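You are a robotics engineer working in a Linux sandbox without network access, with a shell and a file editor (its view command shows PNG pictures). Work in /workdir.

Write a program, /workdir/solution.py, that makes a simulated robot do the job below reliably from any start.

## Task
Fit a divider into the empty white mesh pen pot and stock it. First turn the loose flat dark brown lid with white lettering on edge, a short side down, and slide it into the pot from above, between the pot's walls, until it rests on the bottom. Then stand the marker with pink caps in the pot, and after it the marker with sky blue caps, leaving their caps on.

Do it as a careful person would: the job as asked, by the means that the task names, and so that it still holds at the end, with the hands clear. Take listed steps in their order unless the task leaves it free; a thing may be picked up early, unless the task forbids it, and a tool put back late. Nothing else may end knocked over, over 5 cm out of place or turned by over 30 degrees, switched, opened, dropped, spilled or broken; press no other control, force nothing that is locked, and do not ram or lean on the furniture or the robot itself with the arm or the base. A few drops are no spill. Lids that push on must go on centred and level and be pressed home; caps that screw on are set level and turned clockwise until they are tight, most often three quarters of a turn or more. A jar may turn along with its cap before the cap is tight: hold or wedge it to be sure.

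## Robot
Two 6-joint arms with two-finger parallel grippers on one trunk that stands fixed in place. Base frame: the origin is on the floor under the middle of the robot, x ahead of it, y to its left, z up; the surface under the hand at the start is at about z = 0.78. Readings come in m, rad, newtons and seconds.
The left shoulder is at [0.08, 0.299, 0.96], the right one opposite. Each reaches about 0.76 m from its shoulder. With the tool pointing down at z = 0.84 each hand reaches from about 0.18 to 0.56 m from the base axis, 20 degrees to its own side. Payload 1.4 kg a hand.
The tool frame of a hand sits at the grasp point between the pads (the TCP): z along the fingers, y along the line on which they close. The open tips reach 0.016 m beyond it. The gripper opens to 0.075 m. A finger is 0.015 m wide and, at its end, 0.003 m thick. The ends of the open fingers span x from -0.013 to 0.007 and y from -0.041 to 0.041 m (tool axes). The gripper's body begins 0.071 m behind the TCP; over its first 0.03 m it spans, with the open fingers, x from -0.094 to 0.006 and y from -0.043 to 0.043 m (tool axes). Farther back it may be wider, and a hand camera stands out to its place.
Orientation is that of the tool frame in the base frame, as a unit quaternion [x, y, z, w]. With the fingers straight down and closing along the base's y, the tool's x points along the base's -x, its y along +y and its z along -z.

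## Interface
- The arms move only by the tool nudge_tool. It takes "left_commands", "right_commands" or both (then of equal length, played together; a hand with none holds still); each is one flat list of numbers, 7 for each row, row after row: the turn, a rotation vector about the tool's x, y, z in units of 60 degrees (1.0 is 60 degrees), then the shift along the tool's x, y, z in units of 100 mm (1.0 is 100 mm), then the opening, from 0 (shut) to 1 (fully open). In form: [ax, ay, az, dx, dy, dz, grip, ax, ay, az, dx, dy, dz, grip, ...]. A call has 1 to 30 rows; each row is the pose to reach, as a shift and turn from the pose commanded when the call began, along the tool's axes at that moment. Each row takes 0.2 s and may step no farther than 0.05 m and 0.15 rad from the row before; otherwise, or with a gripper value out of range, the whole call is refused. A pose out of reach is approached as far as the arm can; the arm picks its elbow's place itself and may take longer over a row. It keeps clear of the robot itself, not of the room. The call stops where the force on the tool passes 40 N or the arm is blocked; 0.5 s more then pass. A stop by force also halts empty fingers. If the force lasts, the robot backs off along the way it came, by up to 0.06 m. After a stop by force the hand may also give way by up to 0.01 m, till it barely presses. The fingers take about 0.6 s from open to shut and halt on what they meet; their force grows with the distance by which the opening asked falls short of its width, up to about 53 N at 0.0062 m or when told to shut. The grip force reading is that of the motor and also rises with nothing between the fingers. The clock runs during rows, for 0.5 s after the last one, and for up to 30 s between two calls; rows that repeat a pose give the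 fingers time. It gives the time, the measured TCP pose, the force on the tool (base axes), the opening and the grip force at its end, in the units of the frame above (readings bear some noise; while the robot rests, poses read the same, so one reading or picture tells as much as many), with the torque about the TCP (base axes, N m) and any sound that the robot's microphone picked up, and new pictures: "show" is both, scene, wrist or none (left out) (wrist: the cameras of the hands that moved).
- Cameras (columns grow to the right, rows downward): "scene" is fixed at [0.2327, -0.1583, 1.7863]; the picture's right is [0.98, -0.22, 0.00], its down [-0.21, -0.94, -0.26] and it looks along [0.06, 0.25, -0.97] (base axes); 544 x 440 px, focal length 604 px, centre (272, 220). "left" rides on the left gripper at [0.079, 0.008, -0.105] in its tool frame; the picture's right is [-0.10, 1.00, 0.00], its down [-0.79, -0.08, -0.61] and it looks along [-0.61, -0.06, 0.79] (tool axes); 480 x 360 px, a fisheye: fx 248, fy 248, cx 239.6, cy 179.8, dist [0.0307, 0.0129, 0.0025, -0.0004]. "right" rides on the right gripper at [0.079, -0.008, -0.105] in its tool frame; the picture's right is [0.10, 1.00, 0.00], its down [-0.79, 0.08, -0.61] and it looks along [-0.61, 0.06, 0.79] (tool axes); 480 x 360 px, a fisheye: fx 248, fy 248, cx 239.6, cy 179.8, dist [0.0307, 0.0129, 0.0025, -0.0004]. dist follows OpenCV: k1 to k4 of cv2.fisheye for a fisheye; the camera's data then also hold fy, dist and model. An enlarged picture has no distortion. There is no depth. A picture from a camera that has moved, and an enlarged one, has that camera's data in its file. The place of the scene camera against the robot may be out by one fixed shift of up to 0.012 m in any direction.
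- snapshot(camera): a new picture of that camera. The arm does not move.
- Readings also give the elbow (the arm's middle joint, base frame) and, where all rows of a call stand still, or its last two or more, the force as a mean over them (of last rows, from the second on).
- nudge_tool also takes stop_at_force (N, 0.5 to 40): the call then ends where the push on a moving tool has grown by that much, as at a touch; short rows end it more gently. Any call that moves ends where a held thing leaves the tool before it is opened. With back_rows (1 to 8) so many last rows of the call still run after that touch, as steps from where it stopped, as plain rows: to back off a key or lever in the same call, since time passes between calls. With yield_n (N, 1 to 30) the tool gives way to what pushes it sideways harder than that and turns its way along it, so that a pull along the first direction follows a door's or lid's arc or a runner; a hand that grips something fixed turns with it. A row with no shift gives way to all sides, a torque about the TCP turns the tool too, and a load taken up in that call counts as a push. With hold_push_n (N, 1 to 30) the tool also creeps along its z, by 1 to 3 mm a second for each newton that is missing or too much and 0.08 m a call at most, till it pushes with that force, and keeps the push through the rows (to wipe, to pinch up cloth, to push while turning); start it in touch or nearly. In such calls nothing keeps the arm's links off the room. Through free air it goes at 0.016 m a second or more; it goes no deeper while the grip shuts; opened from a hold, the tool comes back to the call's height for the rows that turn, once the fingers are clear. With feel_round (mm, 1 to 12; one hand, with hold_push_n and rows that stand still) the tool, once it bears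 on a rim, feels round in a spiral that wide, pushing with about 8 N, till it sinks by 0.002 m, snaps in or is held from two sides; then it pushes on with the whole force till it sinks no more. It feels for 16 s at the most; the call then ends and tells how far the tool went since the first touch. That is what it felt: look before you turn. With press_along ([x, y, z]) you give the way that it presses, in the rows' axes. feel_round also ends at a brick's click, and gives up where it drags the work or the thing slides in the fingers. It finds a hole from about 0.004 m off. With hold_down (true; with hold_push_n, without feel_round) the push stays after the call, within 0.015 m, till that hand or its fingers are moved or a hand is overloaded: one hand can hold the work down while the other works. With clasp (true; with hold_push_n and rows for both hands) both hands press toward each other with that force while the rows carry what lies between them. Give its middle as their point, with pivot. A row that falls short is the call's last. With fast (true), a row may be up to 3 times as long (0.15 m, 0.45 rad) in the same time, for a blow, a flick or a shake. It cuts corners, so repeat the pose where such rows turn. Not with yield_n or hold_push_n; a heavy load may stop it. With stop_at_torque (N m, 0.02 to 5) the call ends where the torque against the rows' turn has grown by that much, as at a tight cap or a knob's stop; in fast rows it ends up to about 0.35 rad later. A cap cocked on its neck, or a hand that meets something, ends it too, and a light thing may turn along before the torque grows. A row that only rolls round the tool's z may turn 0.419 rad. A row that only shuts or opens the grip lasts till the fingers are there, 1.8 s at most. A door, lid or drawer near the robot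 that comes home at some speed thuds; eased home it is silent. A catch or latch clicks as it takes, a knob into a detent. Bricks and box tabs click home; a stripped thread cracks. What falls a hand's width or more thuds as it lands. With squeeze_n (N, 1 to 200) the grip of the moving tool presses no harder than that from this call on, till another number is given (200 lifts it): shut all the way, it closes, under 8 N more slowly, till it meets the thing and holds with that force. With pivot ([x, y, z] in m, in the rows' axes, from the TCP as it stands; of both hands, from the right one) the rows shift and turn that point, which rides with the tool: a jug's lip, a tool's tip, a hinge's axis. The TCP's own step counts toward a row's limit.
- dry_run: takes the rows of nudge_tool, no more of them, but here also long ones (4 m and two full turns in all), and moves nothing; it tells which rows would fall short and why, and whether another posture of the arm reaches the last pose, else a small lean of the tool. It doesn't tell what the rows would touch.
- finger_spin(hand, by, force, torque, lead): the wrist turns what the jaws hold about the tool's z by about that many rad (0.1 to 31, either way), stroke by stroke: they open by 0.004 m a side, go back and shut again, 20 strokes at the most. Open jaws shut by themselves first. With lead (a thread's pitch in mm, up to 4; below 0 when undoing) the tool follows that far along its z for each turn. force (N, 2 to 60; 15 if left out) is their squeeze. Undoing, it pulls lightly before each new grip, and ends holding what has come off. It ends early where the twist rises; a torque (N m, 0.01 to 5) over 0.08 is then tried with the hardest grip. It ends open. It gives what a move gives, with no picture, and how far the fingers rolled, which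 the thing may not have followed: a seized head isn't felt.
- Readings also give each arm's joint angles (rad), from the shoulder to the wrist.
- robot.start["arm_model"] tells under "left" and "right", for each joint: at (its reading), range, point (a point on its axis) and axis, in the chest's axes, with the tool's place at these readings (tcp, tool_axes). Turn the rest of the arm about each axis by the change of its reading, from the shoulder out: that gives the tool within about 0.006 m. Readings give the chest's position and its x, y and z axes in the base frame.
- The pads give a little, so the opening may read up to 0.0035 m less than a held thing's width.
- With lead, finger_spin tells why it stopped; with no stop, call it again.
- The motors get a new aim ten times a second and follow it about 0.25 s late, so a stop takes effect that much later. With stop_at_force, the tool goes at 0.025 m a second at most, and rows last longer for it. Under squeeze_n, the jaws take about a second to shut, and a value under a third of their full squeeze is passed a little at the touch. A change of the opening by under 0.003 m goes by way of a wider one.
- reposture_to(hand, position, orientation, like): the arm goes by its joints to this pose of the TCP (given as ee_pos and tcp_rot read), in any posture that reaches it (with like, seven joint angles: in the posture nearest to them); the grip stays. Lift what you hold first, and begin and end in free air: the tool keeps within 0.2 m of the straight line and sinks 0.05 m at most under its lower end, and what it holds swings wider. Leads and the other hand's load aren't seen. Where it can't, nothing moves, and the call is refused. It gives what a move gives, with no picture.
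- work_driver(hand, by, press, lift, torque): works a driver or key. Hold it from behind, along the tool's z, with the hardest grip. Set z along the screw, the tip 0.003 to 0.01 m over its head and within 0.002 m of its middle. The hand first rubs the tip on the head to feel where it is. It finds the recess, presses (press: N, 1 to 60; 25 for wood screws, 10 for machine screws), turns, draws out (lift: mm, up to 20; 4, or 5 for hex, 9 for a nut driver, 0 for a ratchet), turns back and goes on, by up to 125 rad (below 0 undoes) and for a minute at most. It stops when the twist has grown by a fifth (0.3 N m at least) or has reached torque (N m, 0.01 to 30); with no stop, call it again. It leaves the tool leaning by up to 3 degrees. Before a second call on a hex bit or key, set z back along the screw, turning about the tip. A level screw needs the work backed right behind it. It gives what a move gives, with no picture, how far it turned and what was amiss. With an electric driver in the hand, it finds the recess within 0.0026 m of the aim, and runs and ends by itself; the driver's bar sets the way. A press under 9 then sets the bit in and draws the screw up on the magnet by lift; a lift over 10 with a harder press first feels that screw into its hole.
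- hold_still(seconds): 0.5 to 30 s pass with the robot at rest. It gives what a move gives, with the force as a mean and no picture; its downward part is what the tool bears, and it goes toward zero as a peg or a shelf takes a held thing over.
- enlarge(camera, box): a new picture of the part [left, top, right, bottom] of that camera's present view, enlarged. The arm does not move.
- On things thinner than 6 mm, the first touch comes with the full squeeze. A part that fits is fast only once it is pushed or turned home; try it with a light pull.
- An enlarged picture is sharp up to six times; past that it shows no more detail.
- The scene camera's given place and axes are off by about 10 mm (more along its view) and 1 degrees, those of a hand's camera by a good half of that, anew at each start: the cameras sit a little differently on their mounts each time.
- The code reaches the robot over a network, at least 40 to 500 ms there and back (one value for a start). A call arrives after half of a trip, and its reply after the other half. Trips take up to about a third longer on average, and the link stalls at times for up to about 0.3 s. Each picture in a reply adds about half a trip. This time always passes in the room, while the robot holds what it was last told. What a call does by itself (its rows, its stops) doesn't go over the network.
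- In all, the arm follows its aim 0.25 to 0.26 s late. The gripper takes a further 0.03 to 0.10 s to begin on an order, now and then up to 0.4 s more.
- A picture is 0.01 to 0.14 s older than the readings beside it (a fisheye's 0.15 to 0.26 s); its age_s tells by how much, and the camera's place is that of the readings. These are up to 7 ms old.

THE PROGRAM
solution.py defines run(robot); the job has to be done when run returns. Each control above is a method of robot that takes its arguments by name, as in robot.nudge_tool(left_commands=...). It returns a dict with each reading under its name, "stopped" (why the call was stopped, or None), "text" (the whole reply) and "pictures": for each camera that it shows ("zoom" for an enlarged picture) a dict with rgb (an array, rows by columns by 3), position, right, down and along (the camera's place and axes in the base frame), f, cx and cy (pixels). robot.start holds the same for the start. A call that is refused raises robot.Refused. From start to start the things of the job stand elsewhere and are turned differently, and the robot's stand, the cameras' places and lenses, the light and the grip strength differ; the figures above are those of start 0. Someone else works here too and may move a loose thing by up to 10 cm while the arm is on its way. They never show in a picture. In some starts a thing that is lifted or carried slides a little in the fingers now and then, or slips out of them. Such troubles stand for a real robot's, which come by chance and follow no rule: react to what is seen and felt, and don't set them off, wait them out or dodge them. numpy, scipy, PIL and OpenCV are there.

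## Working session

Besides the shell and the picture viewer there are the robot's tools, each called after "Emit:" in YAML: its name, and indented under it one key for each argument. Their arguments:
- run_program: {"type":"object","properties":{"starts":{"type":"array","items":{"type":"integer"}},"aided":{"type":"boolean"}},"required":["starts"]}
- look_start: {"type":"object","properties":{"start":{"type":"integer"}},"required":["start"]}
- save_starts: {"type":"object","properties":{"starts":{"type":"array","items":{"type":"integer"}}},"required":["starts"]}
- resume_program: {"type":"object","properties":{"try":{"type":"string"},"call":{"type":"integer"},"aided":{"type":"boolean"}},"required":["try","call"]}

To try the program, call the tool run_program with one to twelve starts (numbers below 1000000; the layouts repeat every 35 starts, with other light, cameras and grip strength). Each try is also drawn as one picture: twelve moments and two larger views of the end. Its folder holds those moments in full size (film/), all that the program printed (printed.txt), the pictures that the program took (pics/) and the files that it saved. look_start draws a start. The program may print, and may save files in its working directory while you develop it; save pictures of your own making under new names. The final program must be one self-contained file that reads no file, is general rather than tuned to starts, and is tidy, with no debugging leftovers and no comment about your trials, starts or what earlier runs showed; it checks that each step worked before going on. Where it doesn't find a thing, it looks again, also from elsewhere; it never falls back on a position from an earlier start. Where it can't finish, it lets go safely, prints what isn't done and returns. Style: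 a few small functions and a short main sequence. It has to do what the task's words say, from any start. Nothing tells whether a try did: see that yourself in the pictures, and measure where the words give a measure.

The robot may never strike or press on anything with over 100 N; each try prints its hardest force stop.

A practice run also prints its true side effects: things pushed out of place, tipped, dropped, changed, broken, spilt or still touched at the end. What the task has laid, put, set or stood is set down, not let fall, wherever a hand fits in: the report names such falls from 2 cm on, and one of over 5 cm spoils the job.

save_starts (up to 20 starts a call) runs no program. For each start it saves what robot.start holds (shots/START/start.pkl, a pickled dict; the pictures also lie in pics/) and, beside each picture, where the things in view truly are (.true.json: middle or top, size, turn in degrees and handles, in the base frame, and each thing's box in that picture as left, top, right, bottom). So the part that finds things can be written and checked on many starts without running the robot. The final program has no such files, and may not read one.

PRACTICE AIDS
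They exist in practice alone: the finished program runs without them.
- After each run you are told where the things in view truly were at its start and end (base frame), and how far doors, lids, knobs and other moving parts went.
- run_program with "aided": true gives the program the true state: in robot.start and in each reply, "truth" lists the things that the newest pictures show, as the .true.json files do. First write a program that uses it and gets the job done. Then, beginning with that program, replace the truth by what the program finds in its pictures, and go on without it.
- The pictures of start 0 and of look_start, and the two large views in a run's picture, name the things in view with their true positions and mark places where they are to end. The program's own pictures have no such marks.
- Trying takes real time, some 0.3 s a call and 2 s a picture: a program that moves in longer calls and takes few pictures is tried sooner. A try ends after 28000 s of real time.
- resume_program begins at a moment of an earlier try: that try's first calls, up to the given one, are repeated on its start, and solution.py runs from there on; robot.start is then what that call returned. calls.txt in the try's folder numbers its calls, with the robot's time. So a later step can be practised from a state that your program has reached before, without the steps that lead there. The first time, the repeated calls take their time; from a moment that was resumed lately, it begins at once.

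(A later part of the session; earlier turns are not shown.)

View /tmp/m0.png

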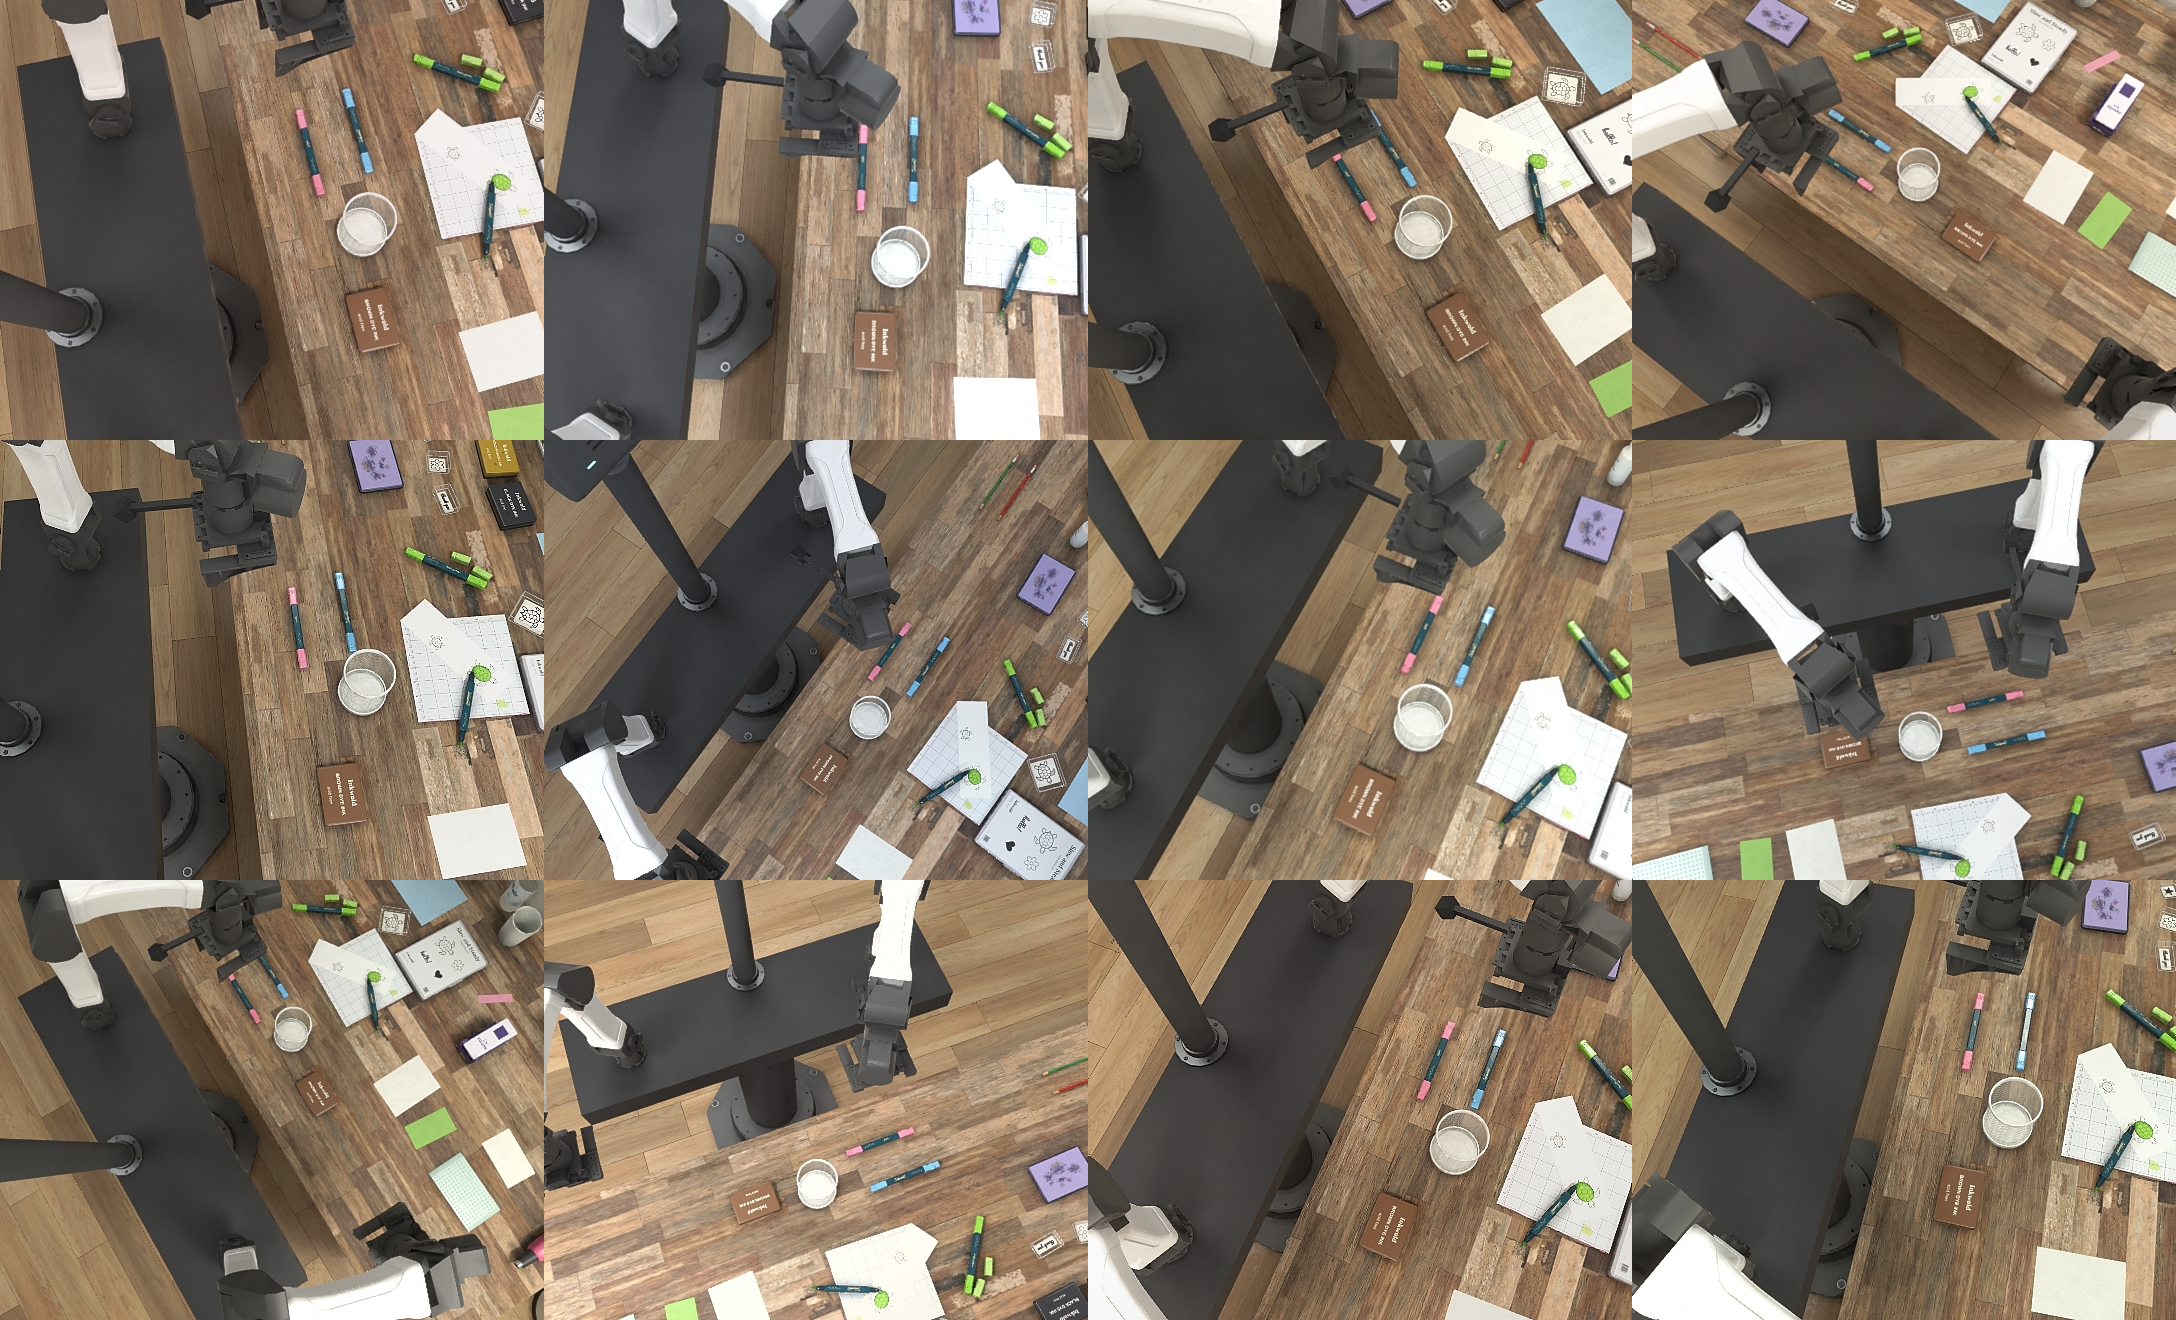

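View /tmp/m12.png

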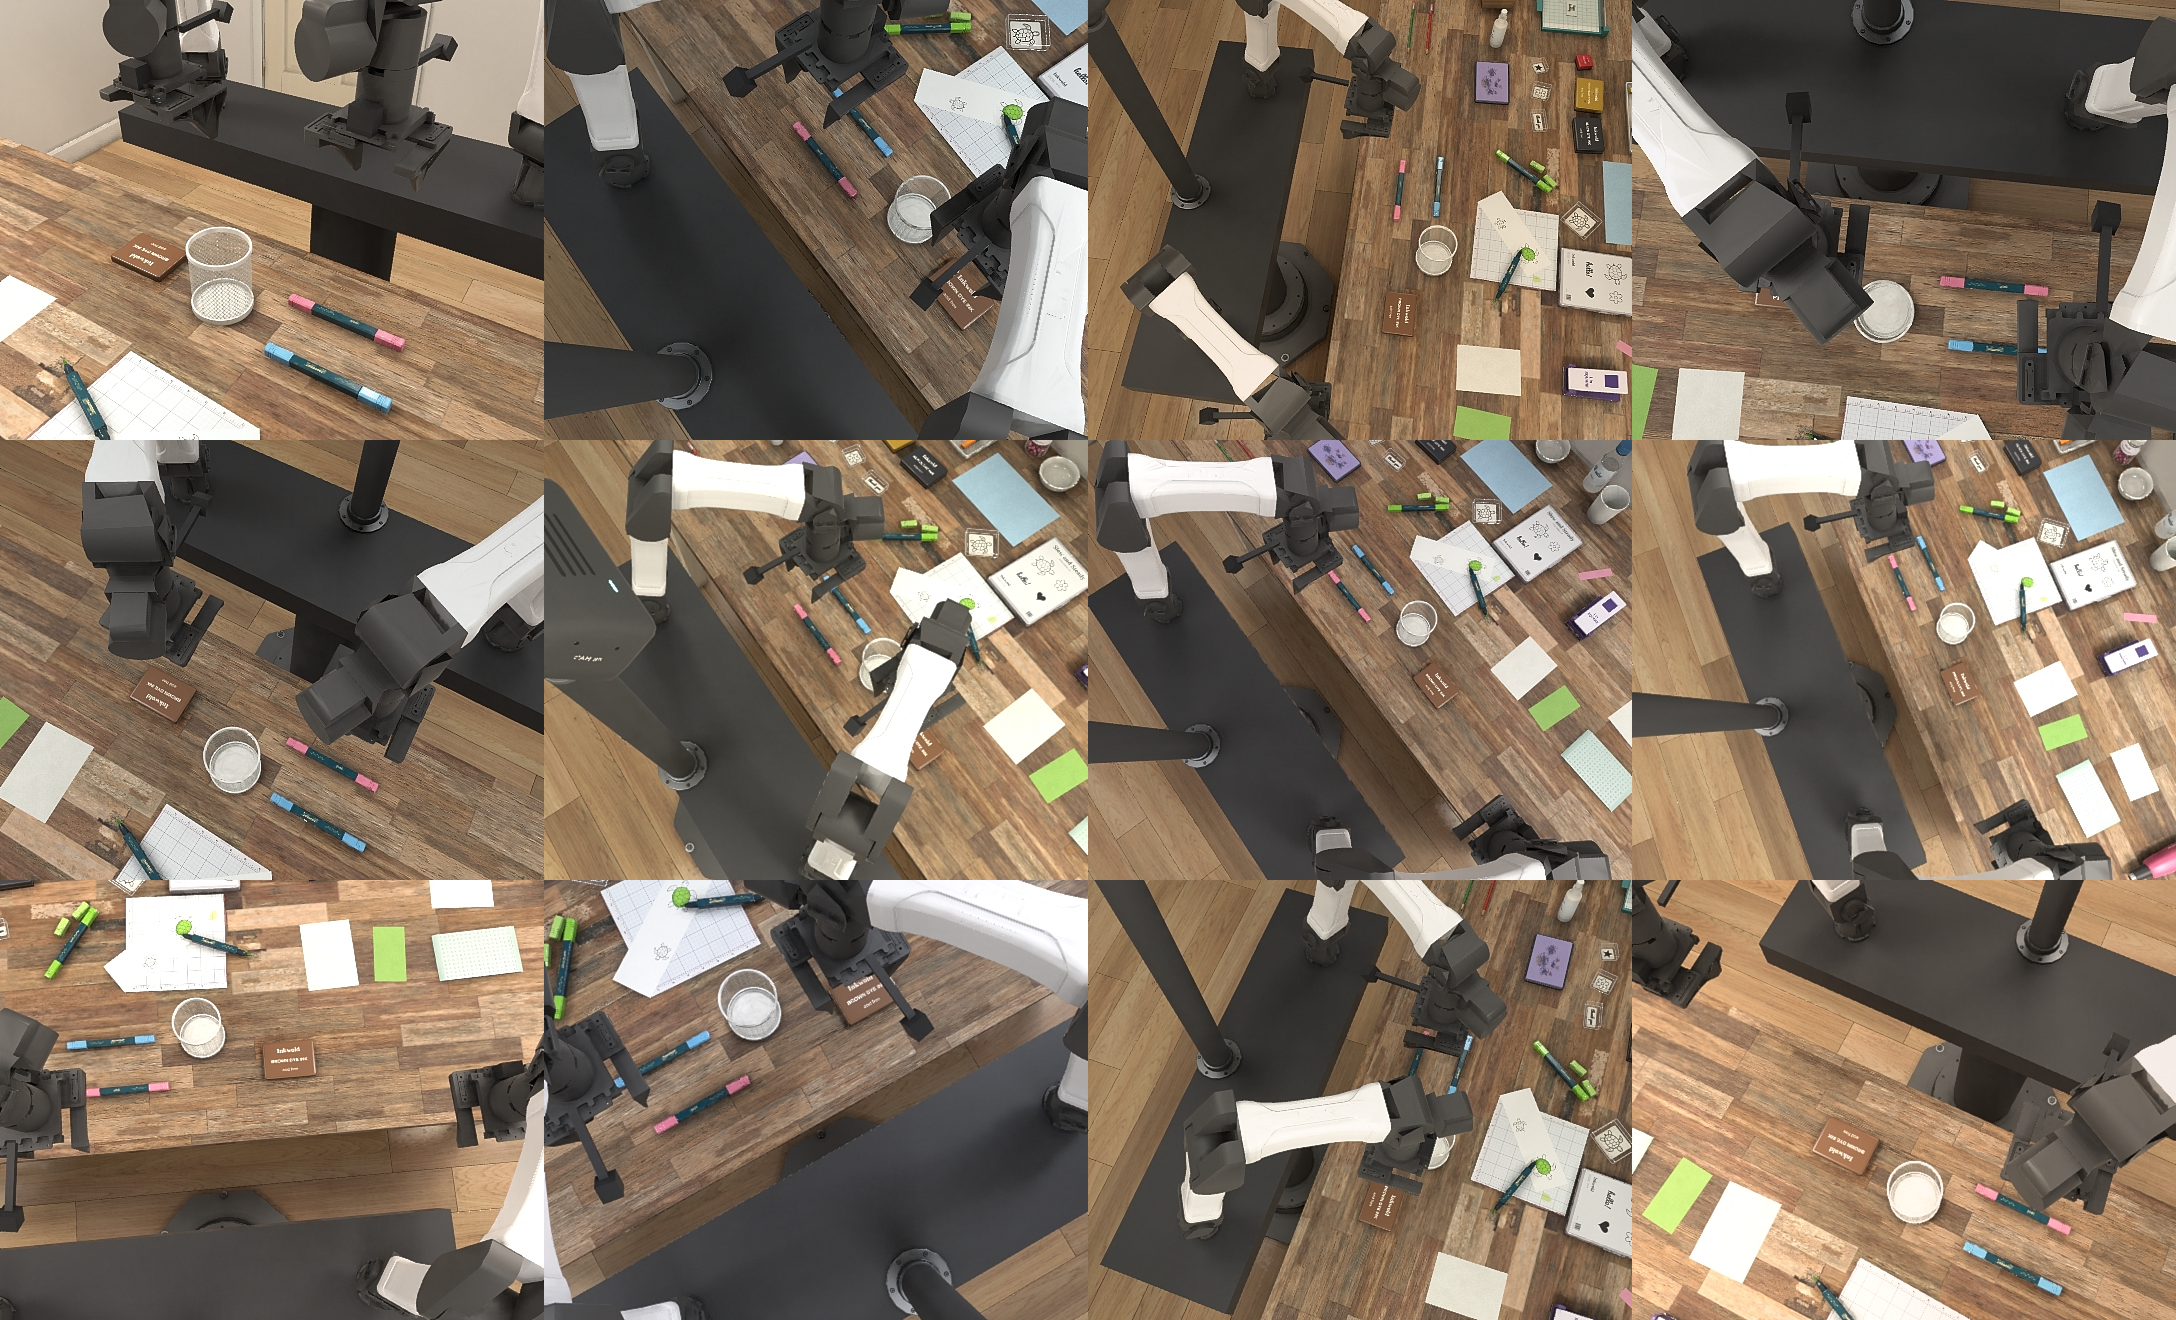

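```bash
cd /workdir; cat > dev_list2.py <<'E'
import json,pickle,numpy as np
np.set_printoptions(precision=3,suppress=True,linewidth=200)
for s in range(40):
    d=pickle.load(open(f'shots/{s}/start.pkl','rb'))
    p=d['pictures']['scene']; l=d['pictures']['left']
    print(s,p['position'],p['along'],p['f'],p['rgb'].shape,'L',d['left_ee_pos'],'R',d['right_ee_pos'],l['f'],l['rgb'].shape,d['chest position'])
E
python3 dev_list2.py
```

```text
0 [ 0.233 -0.158  1.786] [ 0.057  0.254 -0.966] 604.4 (440, 544, 3) L [0.3244, 0.2824, 1.0146] R [0.2932, -0.4153, 0.9735] 248.0 (360, 480, 3) [-0.0003, -0.0001, 0.9602]
1 [ 0.363 -0.22   1.775] [-0.012  0.256 -0.967] 604.4 (440, 544, 3) L [0.306, 0.1298, 1.0022] R [0.276, -0.446, 0.9736] 248.0 (360, 480, 3) [-0.0001, 0.0001, 0.9599]
2 [ 0.188 -0.2    1.765] [ 0.126  0.228 -0.966] 604.4 (440, 544, 3) L [0.3061, 0.1358, 0.9753] R [0.2625, -0.4652, 0.974] 248.0 (360, 480, 3) [-0.0001, -0.0, 0.96]
3 [ 0.207 -0.179  1.765] [ 0.19   0.132 -0.973] 487.1 (440, 544, 3) L [0.301, 0.142, 1.0177] R [0.2765, -0.4423, 1.0162] 248.0 (360, 480, 3) [-0.0, -0.0001, 0.9599]
4 [ 0.308 -0.299  1.756] [ 0.044  0.372 -0.927] 604.4 (440, 544, 3) L [0.286, 0.1732, 1.0156] R [0.2774, -0.4405, 0.9747] 248.0 (360, 480, 3) [-0.0001, 0.0001, 0.96]
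5 [ 0.45  -0.198  2.117] [-0.117  0.164 -0.979] 604.4 (440, 544, 3) L [0.2498, 0.1078, 1.0169] R [0.2778, -0.4416, 0.9974] 248.0 (360, 480, 3) [-0.0002, -0.0002, 0.9599]
6 [ 0.447 -0.304  1.74 ] [-0.157  0.332 -0.93 ] 604.4 (440, 544, 3) L [0.2943, 0.1584, 0.9756] R [0.2775, -0.4406, 0.9938] 248.0 (360, 480, 3) [-0.0, -0.0, 0.96]
7 [ 0.595 -0.052  1.991] [-0.282  0.064 -0.957] 604.4 (440, 544, 3) L [0.28, 0.1807, 1.0185] R [0.3087, -0.1254, 0.9754] 248.0 (360, 480, 3) [-0.0003, 0.0, 0.96]
8 [ 0.234 -0.147  1.783] [ 0.044  0.076 -0.996] 427.5 (440, 544, 3) L [0.3257, 0.2234, 0.975] R [0.2931, -0.4134, 0.9729] 248.0 (360, 480, 3) [0.0001, -0.0001, 0.9598]
9 [ 0.753 -0.133  2.056] [-0.339  0.126 -0.932] 604.4 (440, 544, 3) L [0.2954, 0.1568, 0.9752] R [0.2742, -0.4431, 0.9715] 248.0 (360, 480, 3) [-0.0, 0.0001, 0.9599]
10 [ 0.368 -0.282  1.748] [-0.126  0.307 -0.943] 604.4 (440, 544, 3) L [0.3588, 0.2193, 0.9755] R [0.2804, -0.4357, 0.9717] 248.0 (360, 480, 3) [0.0001, 0.0001, 0.9599]
11 [ 0.327 -0.363  1.724] [-0.095  0.417 -0.904] 604.4 (440, 544, 3) L [0.278, 0.1862, 1.0189] R [0.2963, -0.4111, 0.9729] 248.0 (360, 480, 3) [0.0002, 0.0, 0.9601]
12 [0.856 0.337 1.308] [-0.695 -0.436 -0.572] 569.6 (440, 544, 3) L [0.2948, 0.1556, 0.9755] R [0.3125, -0.1153, 0.9758] 248.0 (360, 480, 3) [0.0, -0.0002, 0.96]
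13 [ 0.099 -0.121  1.657] [ 0.146  0.19  -0.971] 566.2 (440, 544, 3) L [0.2958, 0.1521, 1.0188] R [0.3172, -0.108, 0.9761] 248.0 (360, 480, 3) [-0.0002, -0.0, 0.96]
14 [ 0.424 -0.547  2.044] [-0.058  0.398 -0.916] 604.4 (440, 544, 3) L [0.2965, 0.1552, 0.9753] R [0.2608, -0.4682, 0.9745] 248.0 (360, 480, 3) [-0.0, -0.0, 0.9599]
15 [0.353 0.054 1.683] [-0.135 -0.015 -0.991] 604.4 (440, 544, 3) L [0.3397, 0.2459, 1.0056] R [0.2701, -0.0399, 1.0023] 248.0 (360, 480, 3) [0.0, -0.0001, 0.96]
16 [0.558 0.144 1.625] [-0.329 -0.18  -0.927] 528.0 (440, 544, 3) L [0.2962, 0.1515, 0.9756] R [0.3116, -0.1203, 0.9758] 248.0 (360, 480, 3) [-0.0001, -0.0001, 0.9599]
17 [ 0.026 -0.328  1.971] [ 0.211  0.305 -0.929] 604.4 (440, 544, 3) L [0.308, 0.1307, 0.9756] R [0.297, -0.1541, 0.9753] 248.0 (360, 480, 3) [-0.0, -0.0001, 0.96]
18 [ 0.211 -0.208  1.751] [ 0.122  0.159 -0.98 ] 412.1 (440, 544, 3) L [0.3025, 0.1413, 0.9778] R [0.2599, -0.4672, 0.9737] 248.0 (360, 480, 3) [0.0001, 0.0002, 0.96]
19 [ 0.234 -0.119  1.782] [ 0.054  0.125 -0.991] 396.8 (440, 544, 3) L [0.3053, 0.2526, 0.9748] R [0.2903, -0.4148, 0.9726] 248.0 (360, 480, 3) [-0.0, -0.0001, 0.9601]
20 [ 0.216 -0.137  1.752] [ 0.163 -0.017 -0.987] 545.5 (440, 544, 3) L [0.3003, 0.1426, 1.0022] R [0.2609, -0.4648, 0.974] 248.0 (360, 480, 3) [-0.0003, -0.0001, 0.9601]
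21 [0.169 0.044 1.675] [ 0.093 -0.051 -0.994] 594.5 (440, 544, 3) L [0.3256, 0.2252, 0.9755] R [0.3188, -0.1002, 0.9759] 248.0 (360, 480, 3) [0.0001, -0.0001, 0.96]
22 [ 0.414 -0.371  1.943] [-0.116  0.334 -0.936] 604.4 (440, 544, 3) L [0.3049, 0.1345, 0.9759] R [0.3165, -0.1085, 0.9755] 248.0 (360, 480, 3) [-0.0001, 0.0001, 0.96]
23 [0.557 0.048 1.726] [-0.259 -0.128 -0.958] 589.8 (440, 544, 3) L [0.2995, 0.1431, 0.9754] R [0.2772, -0.441, 0.9734] 248.0 (360, 480, 3) [-0.0, -0.0001, 0.9601]
24 [ 0.251 -0.26   1.756] [ 0.101  0.34  -0.935] 604.4 (440, 544, 3) L [0.2753, 0.1874, 1.0193] R [0.278, -0.442, 1.0161] 248.0 (360, 480, 3) [0.0, 0.0001, 0.96]
25 [ 0.513 -0.151  1.64 ] [-0.213  0.225 -0.951] 522.8 (440, 544, 3) L [0.312, 0.1195, 0.9758] R [0.3095, -0.1237, 0.9756] 248.0 (360, 480, 3) [-0.0, 0.0002, 0.9599]
26 [ 0.212 -0.044  1.774] [ 0.089  0.021 -0.996] 444.5 (440, 544, 3) L [0.3295, 0.2162, 0.9969] R [0.282, -0.435, 0.9772] 248.0 (360, 480, 3) [-0.0002, 0.0001, 0.96]
27 [ 0.132 -0.141  1.763] [ 0.256  0.039 -0.966] 564.0 (440, 544, 3) L [0.3288, 0.22, 0.9755] R [0.278, -0.4393, 0.9721] 248.0 (360, 480, 3) [0.0, -0.0001, 0.9601]
28 [ 0.489 -0.11   1.643] [-0.176  0.223 -0.959] 534.7 (440, 544, 3) L [0.3302, 0.2178, 0.9758] R [0.3117, -0.1204, 0.9756] 248.0 (360, 480, 3) [0.0001, -0.0001, 0.96]
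29 [ 0.198 -0.192  1.754] [ 0.212  0.105 -0.972] 538.4 (440, 544, 3) L [0.2937, 0.1545, 0.9755] R [0.2581, -0.4656, 1.0175] 248.0 (360, 480, 3) [-0.0001, 0.0, 0.9601]
30 [ 0.103 -0.34   1.717] [ 0.199  0.383 -0.902] 604.4 (440, 544, 3) L [0.3005, 0.145, 1.0258] R [0.2754, -0.44, 1.0052] 248.0 (360, 480, 3) [0.0, 0.0, 0.96]
31 [ 0.847 -0.27   1.838] [-0.489  0.255 -0.835] 604.4 (440, 544, 3) L [0.2968, 0.1506, 1.0058] R [0.3171, -0.1027, 0.9764] 248.0 (360, 480, 3) [0.0, 0.0001, 0.9598]
32 [ 0.438 -0.462  2.072] [-0.069  0.395 -0.916] 604.4 (440, 544, 3) L [0.2867, 0.1716, 1.0295] R [0.2908, -0.4224, 0.9735] 248.0 (360, 480, 3) [0.0001, 0.0, 0.9599]
33 [ 0.511 -0.116  1.648] [-0.225  0.192 -0.956] 530.1 (440, 544, 3) L [0.3159, 0.1132, 0.9759] R [0.2945, -0.1603, 0.9756] 248.0 (360, 480, 3) [0.0, -0.0, 0.9598]
34 [ 0.344 -0.25   1.766] [-0.05   0.328 -0.944] 604.4 (440, 544, 3) L [0.3054, 0.2492, 0.9752] R [0.2916, -0.4151, 0.9725] 248.0 (360, 480, 3) [-0.0, -0.0001, 0.9599]
35 [ 0.41  -0.262  1.763] [-0.114  0.318 -0.941] 604.4 (440, 544, 3) L [0.3219, 0.2256, 0.9747] R [0.2935, -0.4155, 0.9736] 248.0 (360, 480, 3) [0.0001, -0.0001, 0.9602]
36 [ 0.201 -0.116  1.772] [ 0.174 -0.004 -0.985] 546.4 (440, 544, 3) L [0.335, 0.2066, 0.9756] R [0.2771, -0.4469, 0.9736] 248.0 (360, 480, 3) [0.0, -0.0, 0.9602]
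37 [ 0.458 -0.088  1.665] [-0.151  0.15  -0.977] 542.6 (440, 544, 3) L [0.2986, 0.1523, 1.0186] R [0.3026, -0.1402, 0.975] 248.0 (360, 480, 3) [0.0, 0.0001, 0.96]
38 [ 0.133 -0.328  1.722] [ 0.25   0.417 -0.874] 604.4 (440, 544, 3) L [0.2888, 0.1666, 1.0217] R [0.2786, -0.4453, 0.9739] 248.0 (360, 480, 3) [-0.0001, 0.0001, 0.9599]
39 [ 0.11  -0.265  1.727] [ 0.288  0.345 -0.893] 604.4 (440, 544, 3) L [0.2876, 0.1702, 1.0092] R [0.2771, -0.4405, 0.9749] 248.0 (360, 480, 3) [-0.0001, 0.0003, 0.96]
```

View /tmp/m24.png

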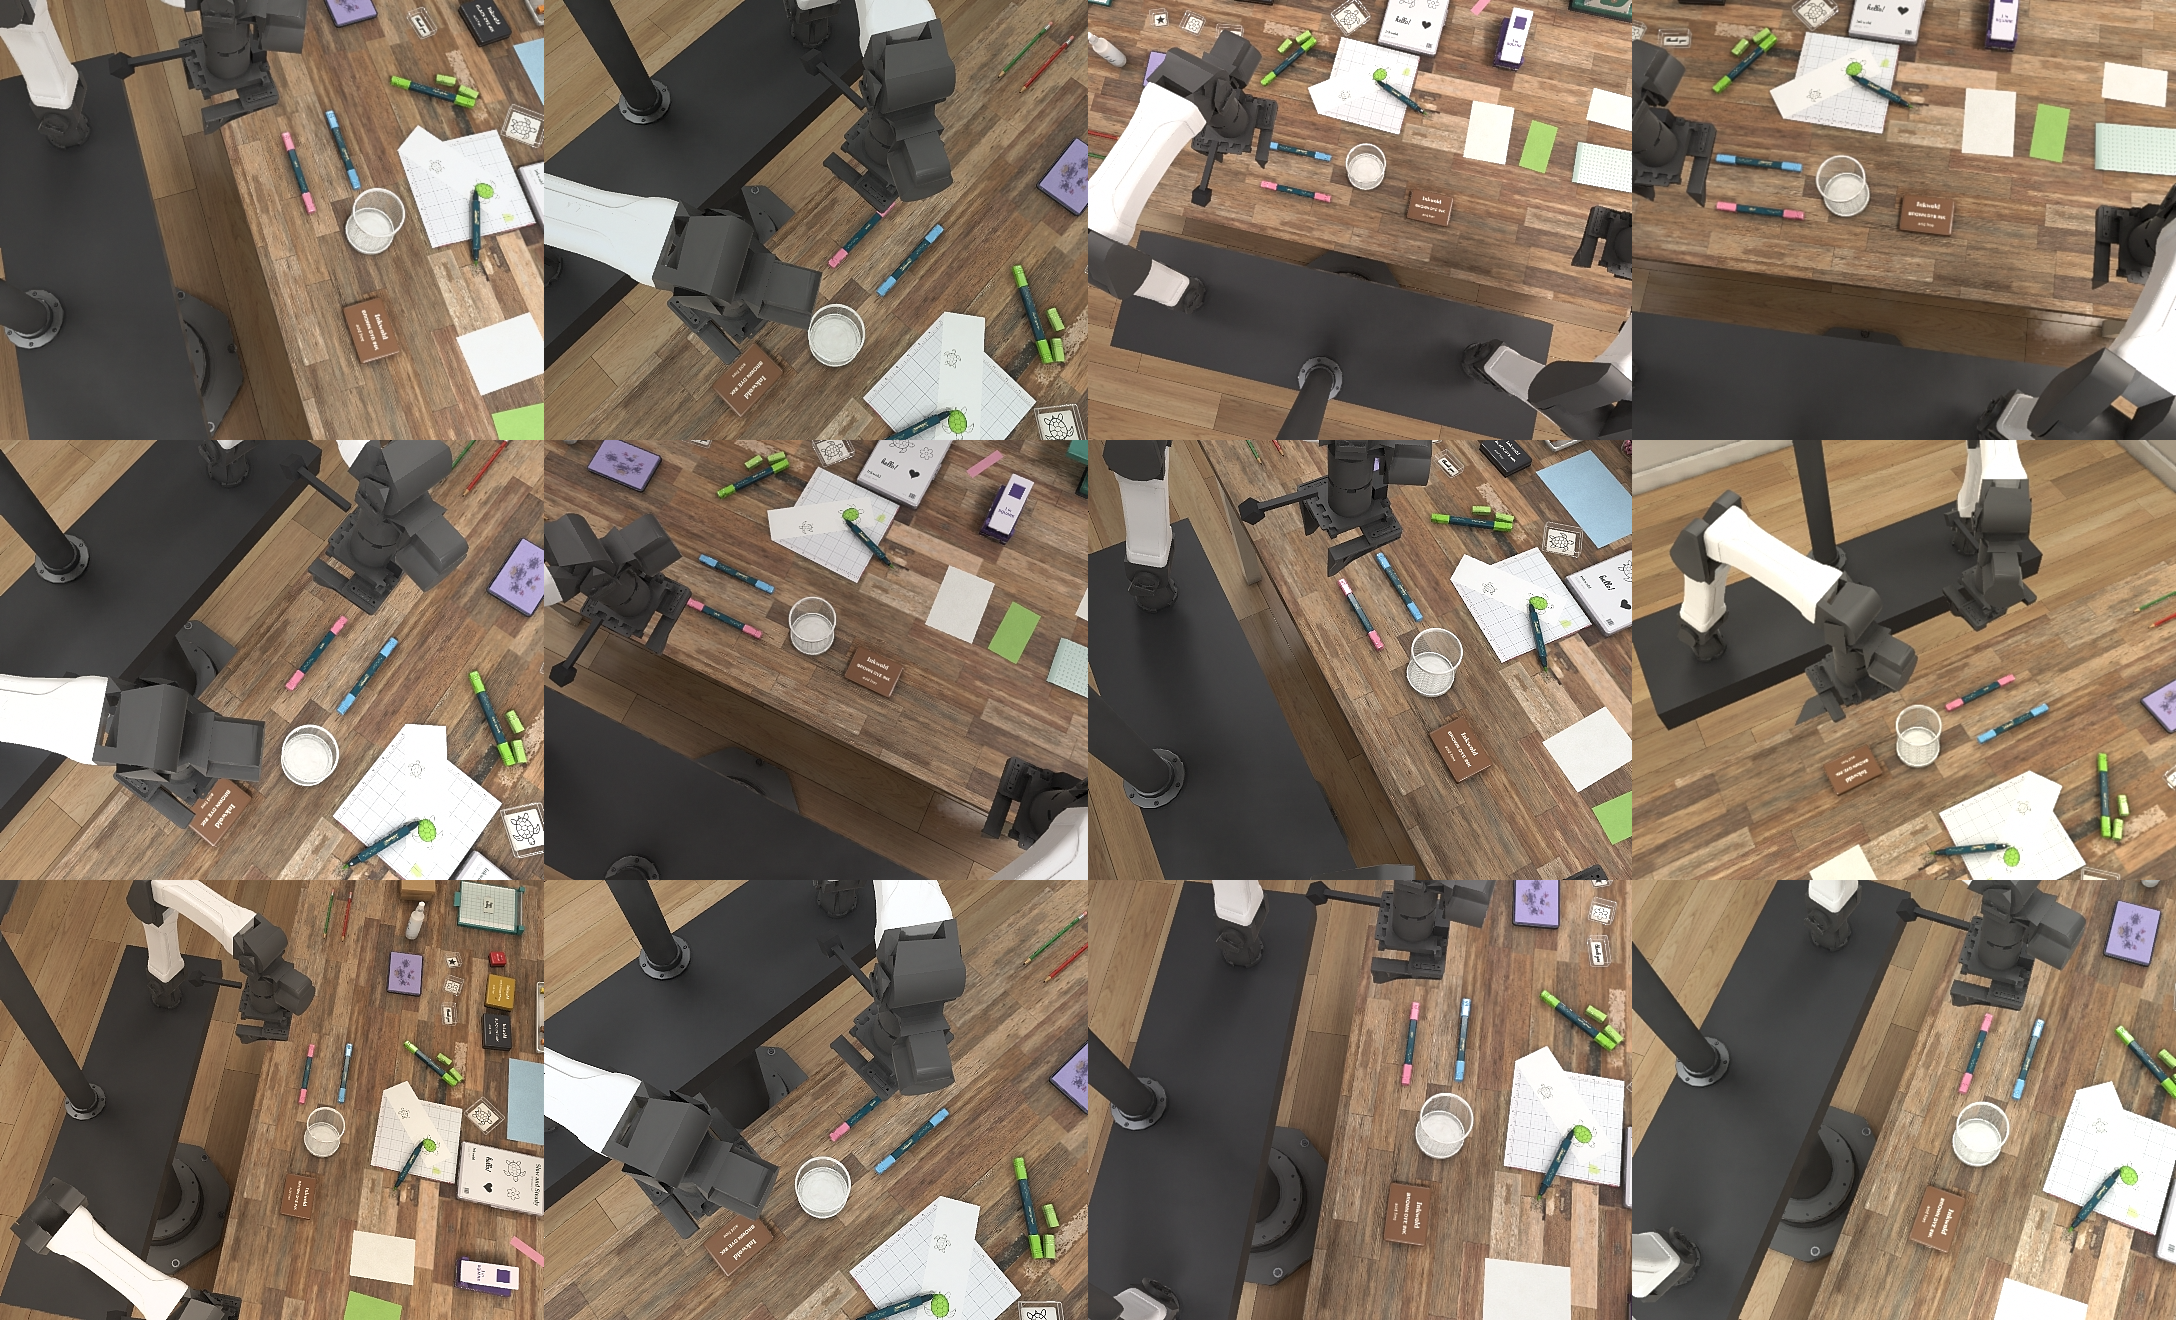

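```bash
mkdir -p /workdir/dev && cd /workdir && mv dev_list*.py dev/ && cat > dev/kin.py <<'E'
import numpy as np
from scipy.spatial.transform import Rotation as Rot
from scipy.optimize import least_squares

def frame(R=np.eye(3), p=(0,0,0)):
    T=np.eye(4); T[:3,:3]=R; T[:3,3]=p; return T
def unit(v):
    v=np.asarray(v,float); return v/np.linalg.norm(v)
def tool(p,z,x):
    z=unit(z); x=unit(np.asarray(x,float)-np.dot(x,z)*z)
    return frame(np.c_[x,np.cross(z,x),z],p)
class Kin:
    def __init__(s,start,hand):
        m=start['arm_model'][hand]; s.use=[0,1,3,4,5,6]
        s.at=np.array(m['at'])[s.use]; s.rng=np.array(m['range'])[s.use]
        c=np.array(start['chest position'])
        s.pt=np.array(m['point'])[s.use]+c; s.ax=np.array(m['axis'])[s.use]
        s.ax/=np.linalg.norm(s.ax,axis=1)[:,None]
        s.T0=frame(Rot.from_matrix(np.array(m['tool_axes']).T).as_matrix(),np.array(m['tcp'])+c)
    def fk(s,q,full=False):
        T=np.eye(4); P=[];A=[]
        Rs=Rot.from_rotvec(s.ax*(q-s.at)[:,None]).as_matrix()
        for R,p,a in zip(Rs,s.pt,s.ax):
            P.append(T[:3,:3]@p+T[:3,3]); A.append(T[:3,:3]@a)
            T=T@frame(R,p-R@p)
        T=T@s.T0
        return (T,np.array(P),np.array(A)) if full else T
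    def ik(s,T,q0=None):
        q=np.array(s.at if q0 is None else q0,float)
        for i in range(60):
            F,P,A=s.fk(q,True)
            e=np.r_[T[:3,3]-F[:3,3],0.2*Rot.from_matrix(T[:3,:3]@F[:3,:3].T).as_rotvec()]
            if np.linalg.norm(e)<1e-4: break
            J=np.r_[np.cross(A,F[:3,3]-P).T,0.2*A.T]
            d=J.T@np.linalg.solve(J@J.T+1e-4*np.eye(6),e)
            q=np.clip(q+d*min(1,0.5/np.abs(d).max()),*s.rng.T)
        return q,np.linalg.norm(e)
    def margin(s,T,q0=None):
        q,e=s.ik(T,q0)
        return (np.min(np.minimum(q-s.rng[:,0],s.rng[:,1]-q)) if e<1e-3 else -e*10),q
E
cat > /tmp/t.py <<'E'
import sys; sys.path.insert(0,'/workdir/dev')
from kin import *
import pickle
np.set_printoptions(precision=2,suppress=True,linewidth=200)
d=pickle.load(open('/workdir/shots/0/start.pkl','rb'))
K={h:Kin(d,h) for h in('left','right')}
def tilted(p,az,th):
    u=np.array([np.cos(np.radians(az)),np.sin(np.radians(az)),0]); th=np.radians(th)
    return tool(p,-np.array([0,0,1])*np.cos(th)-u*np.sin(th),u*np.cos(th)-np.array([0,0,1])*np.sin(th))
print('marker pick left (az = direction in which wrist and camera lie)')
for p in ([.32,.15,.80],[.42,.2,.8],[.51,.25,.8],[.51,.15,.8]):
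    for az in (60,90,120,180,240,270):
        print(p,az,*[K['left'].margin(tilted(p,az,th)) for th in (35,)])
print('marker insert left')
for p in ([.37,.04,.92],[.51,-.06,.92],[.51,-.06,1.03],[.37,-.06,1.03]):
    for az in (60,90,120,150,180):
        print(p,az,*[K['left'].margin(tilted(p,az,th)) for th in (-55,55)])
print('vertical left over the pot')
for p in ([.37,.04,.88],[.51,-.06,.88],[.51,-.06,.98],[.37,-.06,.98],[.37,.04,1.0]):
    for az in (90,135,180):
        print(p,az,*[K['left'].margin(tilted(p,az,0))])
E
python3 /tmp/t.py
```

```text
marker pick left (az = direction in which wrist and camera lie)
[0.32, 0.15, 0.8] 60 (np.float64(0.2507423998846483), array([ 0.33,  0.42,  2.12,  0.74,  0.97, -1.81]))
[0.32, 0.15, 0.8] 90 (np.float64(0.6826116508065909), array([ 0.33,  0.25,  2.37,  0.29,  1.  , -1.17]))
[0.32, 0.15, 0.8] 120 (np.float64(0.4897337761858167), array([ 0.4 ,  0.14,  2.56, -0.07,  1.22, -0.55]))
[0.32, 0.15, 0.8] 180 (np.float64(0.48909904063734766), array([ 0.64,  0.14,  2.57, -0.07,  1.92,  0.55]))
[0.32, 0.15, 0.8] 240 (np.float64(0.25330789496544526), array([0.72, 0.42, 2.12, 0.74, 2.17, 1.81]))
[0.32, 0.15, 0.8] 270 (np.float64(-0.5784854521534813), array([0.67, 0.57, 1.89, 1.09, 2.04, 2.06]))
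[0.42, 0.2, 0.8] 60 (np.float64(0.012376819187042809), array([ 0.12,  0.72,  1.61,  1.07,  1.01, -2.05]))
[0.42, 0.2, 0.8] 90 (np.float64(0.6252603591408634), array([ 0.11,  0.54,  1.92,  0.61,  0.96, -1.43]))
[0.42, 0.2, 0.8] 120 (np.float64(0.8785076884527729), array([ 0.15,  0.4 ,  2.18,  0.16,  1.1 , -0.8 ]))
[0.42, 0.2, 0.8] 180 (np.float64(0.7439220167825837), array([ 0.32,  0.33,  2.31, -0.09,  1.75,  0.27]))
[0.42, 0.2, 0.8] 240 (np.float64(0.6038298456354003), array([0.43, 0.54, 1.91, 0.62, 2.18, 1.46]))
[0.42, 0.2, 0.8] 270 (np.float64(-0.012435079208514206), array([0.42, 0.73, 1.6 , 1.09, 2.12, 2.06]))
[0.51, 0.25, 0.8] 60 (np.float64(-0.2616147844471558), array([-0.  ,  1.11,  0.89,  1.48,  1.05, -2.06]))
[0.51, 0.25, 0.8] 90 (np.float64(0.4632352078744404), array([-0.02,  0.85,  1.36,  0.94,  0.96, -1.6 ]))
[0.51, 0.25, 0.8] 120 (np.float64(1.014886195904949), array([-0.  ,  0.67,  1.71,  0.43,  1.05, -0.96]))
[0.51, 0.25, 0.8] 180 (np.float64(1.0976320790461205), array([0.13, 0.55, 1.96, 0.02, 1.64, 0.1 ]))
[0.51, 0.25, 0.8] 240 (np.float64(0.8348675110097192), array([0.24, 0.74, 1.58, 0.63, 2.15, 1.22]))
[0.51, 0.25, 0.8] 270 (np.float64(0.2007888967792979), array([0.24, 0.96, 1.17, 1.18, 2.16, 1.86]))
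[0.51, 0.15, 0.8] 60 (np.float64(0.10293162366576425), array([ 0.2 ,  1.12,  0.86,  1.38,  1.  , -1.96]))
[0.51, 0.15, 0.8] 90 (np.float64(0.7294938898632022), array([ 0.2 ,  0.85,  1.37,  0.78,  0.97, -1.33]))
[0.51, 0.15, 0.8] 120 (np.float64(1.1043603584415267), array([ 0.23,  0.69,  1.69,  0.31,  1.14, -0.72]))
[0.51, 0.15, 0.8] 180 (np.float64(1.235496325401766), array([0.37, 0.63, 1.82, 0.11, 1.78, 0.3 ]))
[0.51, 0.15, 0.8] 240 (np.float64(0.5830119919455887), array([0.45, 0.9 , 1.28, 0.91, 2.18, 1.48]))
[0.51, 0.15, 0.8] 270 (np.float64(-0.0557382759569037), array([0.44, 1.2 , 0.7 , 1.53, 2.12, 2.06]))
marker insert left
[0.37, 0.04, 0.92] 60 (np.float64(-0.7768022839943893), array([ 1.05,  1.12,  0.81,  1.54,  2.36, -0.78])) (np.float64(0.28427259293557383), array([ 0.42,  0.58,  1.45,  1.25,  0.62, -1.75]))
[0.37, 0.04, 0.92] 90 (np.float64(-1.8450248713305055), array([ 0.94,  1.43,  0.03,  1.54,  2.09, -0.43])) (np.float64(0.7050561573029145), array([ 0.45,  0.21,  2.02,  0.35,  0.74, -0.87]))
[0.37, 0.04, 0.92] 120 (np.float64(-2.234938932252529), array([ 0.8 ,  1.39,  0.03,  1.54,  1.79, -0.16])) (np.float64(0.7416745410519847), array([ 0.57,  0.03,  2.31, -0.1 ,  1.19, -0.29]))
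[0.37, 0.04, 0.92] 150 (np.float64(-2.3263456144150156), array([0.64, 1.06, 0.71, 1.47, 1.46, 0.1 ])) (np.float64(0.7023159029691524), array([ 0.76, -0.  ,  2.35, -0.16,  1.77,  0.14]))
[0.37, 0.04, 0.92] 180 (np.float64(-2.136879551595337), array([0.49, 1.09, 0.72, 1.54, 1.13, 0.39])) (np.float64(0.8283112313555825), array([0.92, 0.13, 2.15, 0.14, 2.28, 0.64]))
[0.51, -0.06, 0.92] 60 (np.float64(-1.0606407615829196), array([ 0.94,  1.5 ,  0.05,  1.54,  2.45, -1.04])) (np.float64(-0.4524486577189857), array([ 0.48,  1.13,  0.53,  1.33,  0.61, -1.58]))
[0.51, -0.06, 0.92] 90 (np.float64(-1.7775313322469122), array([ 0.88,  1.16,  0.67,  1.31,  2.2 , -0.65])) (np.float64(0.7365760545639417), array([ 0.51,  0.86,  1.02,  0.65,  0.77, -0.8 ]))
[0.51, -0.06, 0.92] 120 (np.float64(-2.2958479688289217), array([ 0.76,  1.16,  0.62,  1.31,  1.83, -0.23])) (np.float64(1.1651306471303295), array([ 0.59,  0.63,  1.49,  0.12,  1.2 , -0.28]))
[0.51, -0.06, 0.92] 150 (np.float64(-2.3713496590200203), array([0.63, 1.15, 0.62, 1.31, 1.46, 0.1 ])) (np.float64(1.3835429470481948), array([0.71, 0.6 , 1.55, 0.04, 1.72, 0.11]))
[0.51, -0.06, 0.92] 180 (np.float64(-2.076550716233475), array([0.52, 1.17, 0.62, 1.32, 1.1 , 0.44])) (np.float64(0.8973623937793027), array([0.81, 0.73, 1.29, 0.35, 2.21, 0.55]))
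[0.51, -0.06, 1.03] 60 (np.float64(-1.3635444198732856), array([ 0.94,  1.04,  0.61,  1.33,  2.47, -1.1 ])) (np.float64(-0.7255459068877004), array([ 0.48,  1.18,  0.03,  1.54,  0.6 , -1.54]))
[0.51, -0.06, 1.03] 90 (np.float64(-2.2835289336780296), array([ 0.87,  1.05,  0.53,  1.34,  2.18, -0.58])) (np.float64(-0.03876398334819272), array([ 0.51,  1.04,  0.24,  1.23,  0.77, -0.79]))
[0.51, -0.06, 1.03] 120 (np.float64(-2.7232732907020685), array([ 0.76,  1.02,  0.53,  1.33,  1.83, -0.22])) (np.float64(1.0080358422175653), array([ 0.59,  0.58,  1.12,  0.53,  1.2 , -0.28]))
[0.51, -0.06, 1.03] 150 (np.float64(-2.7915011669270795), array([0.63, 1.01, 0.53, 1.33, 1.46, 0.1 ])) (np.float64(1.0888816279281797), array([0.71, 0.54, 1.21, 0.45, 1.72, 0.11]))
[0.51, -0.06, 1.03] 180 (np.float64(-2.502557473352959), array([0.51, 1.04, 0.53, 1.33, 1.09, 0.43])) (np.float64(0.7464394905399505), array([0.81, 0.74, 0.84, 0.79, 2.21, 0.55]))
[0.37, -0.06, 1.03] 60 (np.float64(-1.73347872767605), array([ 1.15,  1.25,  0.03,  1.54,  2.33, -0.76])) (np.float64(0.011934313120801843), array([ 0.62,  0.76,  0.71,  1.52,  0.62, -1.4 ]))
[0.37, -0.06, 1.03] 90 (np.float64(-2.2745373298728673), array([ 1.06,  0.89,  0.71,  1.41,  2.09, -0.51])) (np.float64(0.8427822115708898), array([ 0.68,  0.29,  1.5 ,  0.61,  0.88, -0.62]))
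[0.37, -0.06, 1.03] 120 (np.float64(-2.6690240042464035), array([ 0.91,  0.91,  0.64,  1.34,  1.7 , -0.11])) (np.float64(1.2195593876835904), array([ 0.8 ,  0.13,  1.75,  0.32,  1.37, -0.14]))
[0.37, -0.06, 1.03] 150 (np.float64(-2.7169053163089063), array([0.76, 0.94, 0.57, 1.35, 1.34, 0.18])) (np.float64(1.1753254735084155), array([0.96, 0.16, 1.71, 0.36, 1.92, 0.26]))
[0.37, -0.06, 1.03] 180 (np.float64(-2.436236794690497), array([0.64, 0.98, 0.53, 1.37, 1.01, 0.49])) (np.float64(0.7369778687321329), array([1.07, 0.38, 1.37, 0.79, 2.37, 0.8 ]))
vertical left over the pot
[0.37, 0.04, 0.88] 90 (np.float64(0.38555184118928465), array([ 0.77,  0.68,  1.31,  1.15,  1.57, -0.8 ]))
[0.37, 0.04, 0.88] 135 (np.float64(0.3422052232910817), array([ 0.71,  0.74,  1.2 ,  1.19,  1.57, -0.08]))
[0.37, 0.04, 0.88] 180 (np.float64(0.37060881162398474), array([0.63, 0.7 , 1.27, 1.17, 1.57, 0.63]))
[0.51, -0.06, 0.88] 90 (np.float64(-0.6747143941498035), array([ 0.73,  1.39,  0.03,  1.54,  1.57, -0.85]))
[0.51, -0.06, 0.88] 135 (np.float64(-0.8120973175174967), array([ 0.68,  1.4 ,  0.03,  1.54,  1.57, -0.1 ]))
[0.51, -0.06, 0.88] 180 (np.float64(-0.7324739331624057), array([0.63, 1.4 , 0.03, 1.54, 1.57, 0.64]))
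[0.51, -0.06, 0.98] 90 (np.float64(-0.8607200156563368), array([ 0.73,  0.98,  0.53,  1.32,  1.57, -0.85]))
[0.51, -0.06, 0.98] 135 (np.float64(-0.9716933834046089), array([ 0.68,  0.89,  0.71,  1.26,  1.57, -0.11]))
[0.51, -0.06, 0.98] 180 (np.float64(-0.895936145802835), array([0.63, 0.91, 0.68, 1.28, 1.56, 0.65]))
[0.37, -0.06, 0.98] 90 (np.float64(-0.5567503298167796), array([ 0.92,  1.16,  0.03,  1.54,  1.57, -0.66]))
[0.37, -0.06, 0.98] 135 (np.float64(-0.6024696864662811), array([0.85, 1.16, 0.03, 1.54, 1.57, 0.07]))
[0.37, -0.06, 0.98] 180 (np.float64(-0.5284184358371826), array([0.79, 1.16, 0.03, 1.54, 1.57, 0.8 ]))
[0.37, 0.04, 1.0] 90 (np.float64(-0.4587519240962603), array([ 0.77,  0.74,  0.72,  1.54,  1.57, -0.8 ]))
[0.37, 0.04, 1.0] 135 (np.float64(-1.1132890949131464), array([ 0.71,  0.93,  0.32,  1.54,  1.57, -0.08]))
[0.37, 0.04, 1.0] 180 (np.float64(-0.5946498254379264), array([0.63, 0.78, 0.63, 1.54, 1.57, 0.63]))
```

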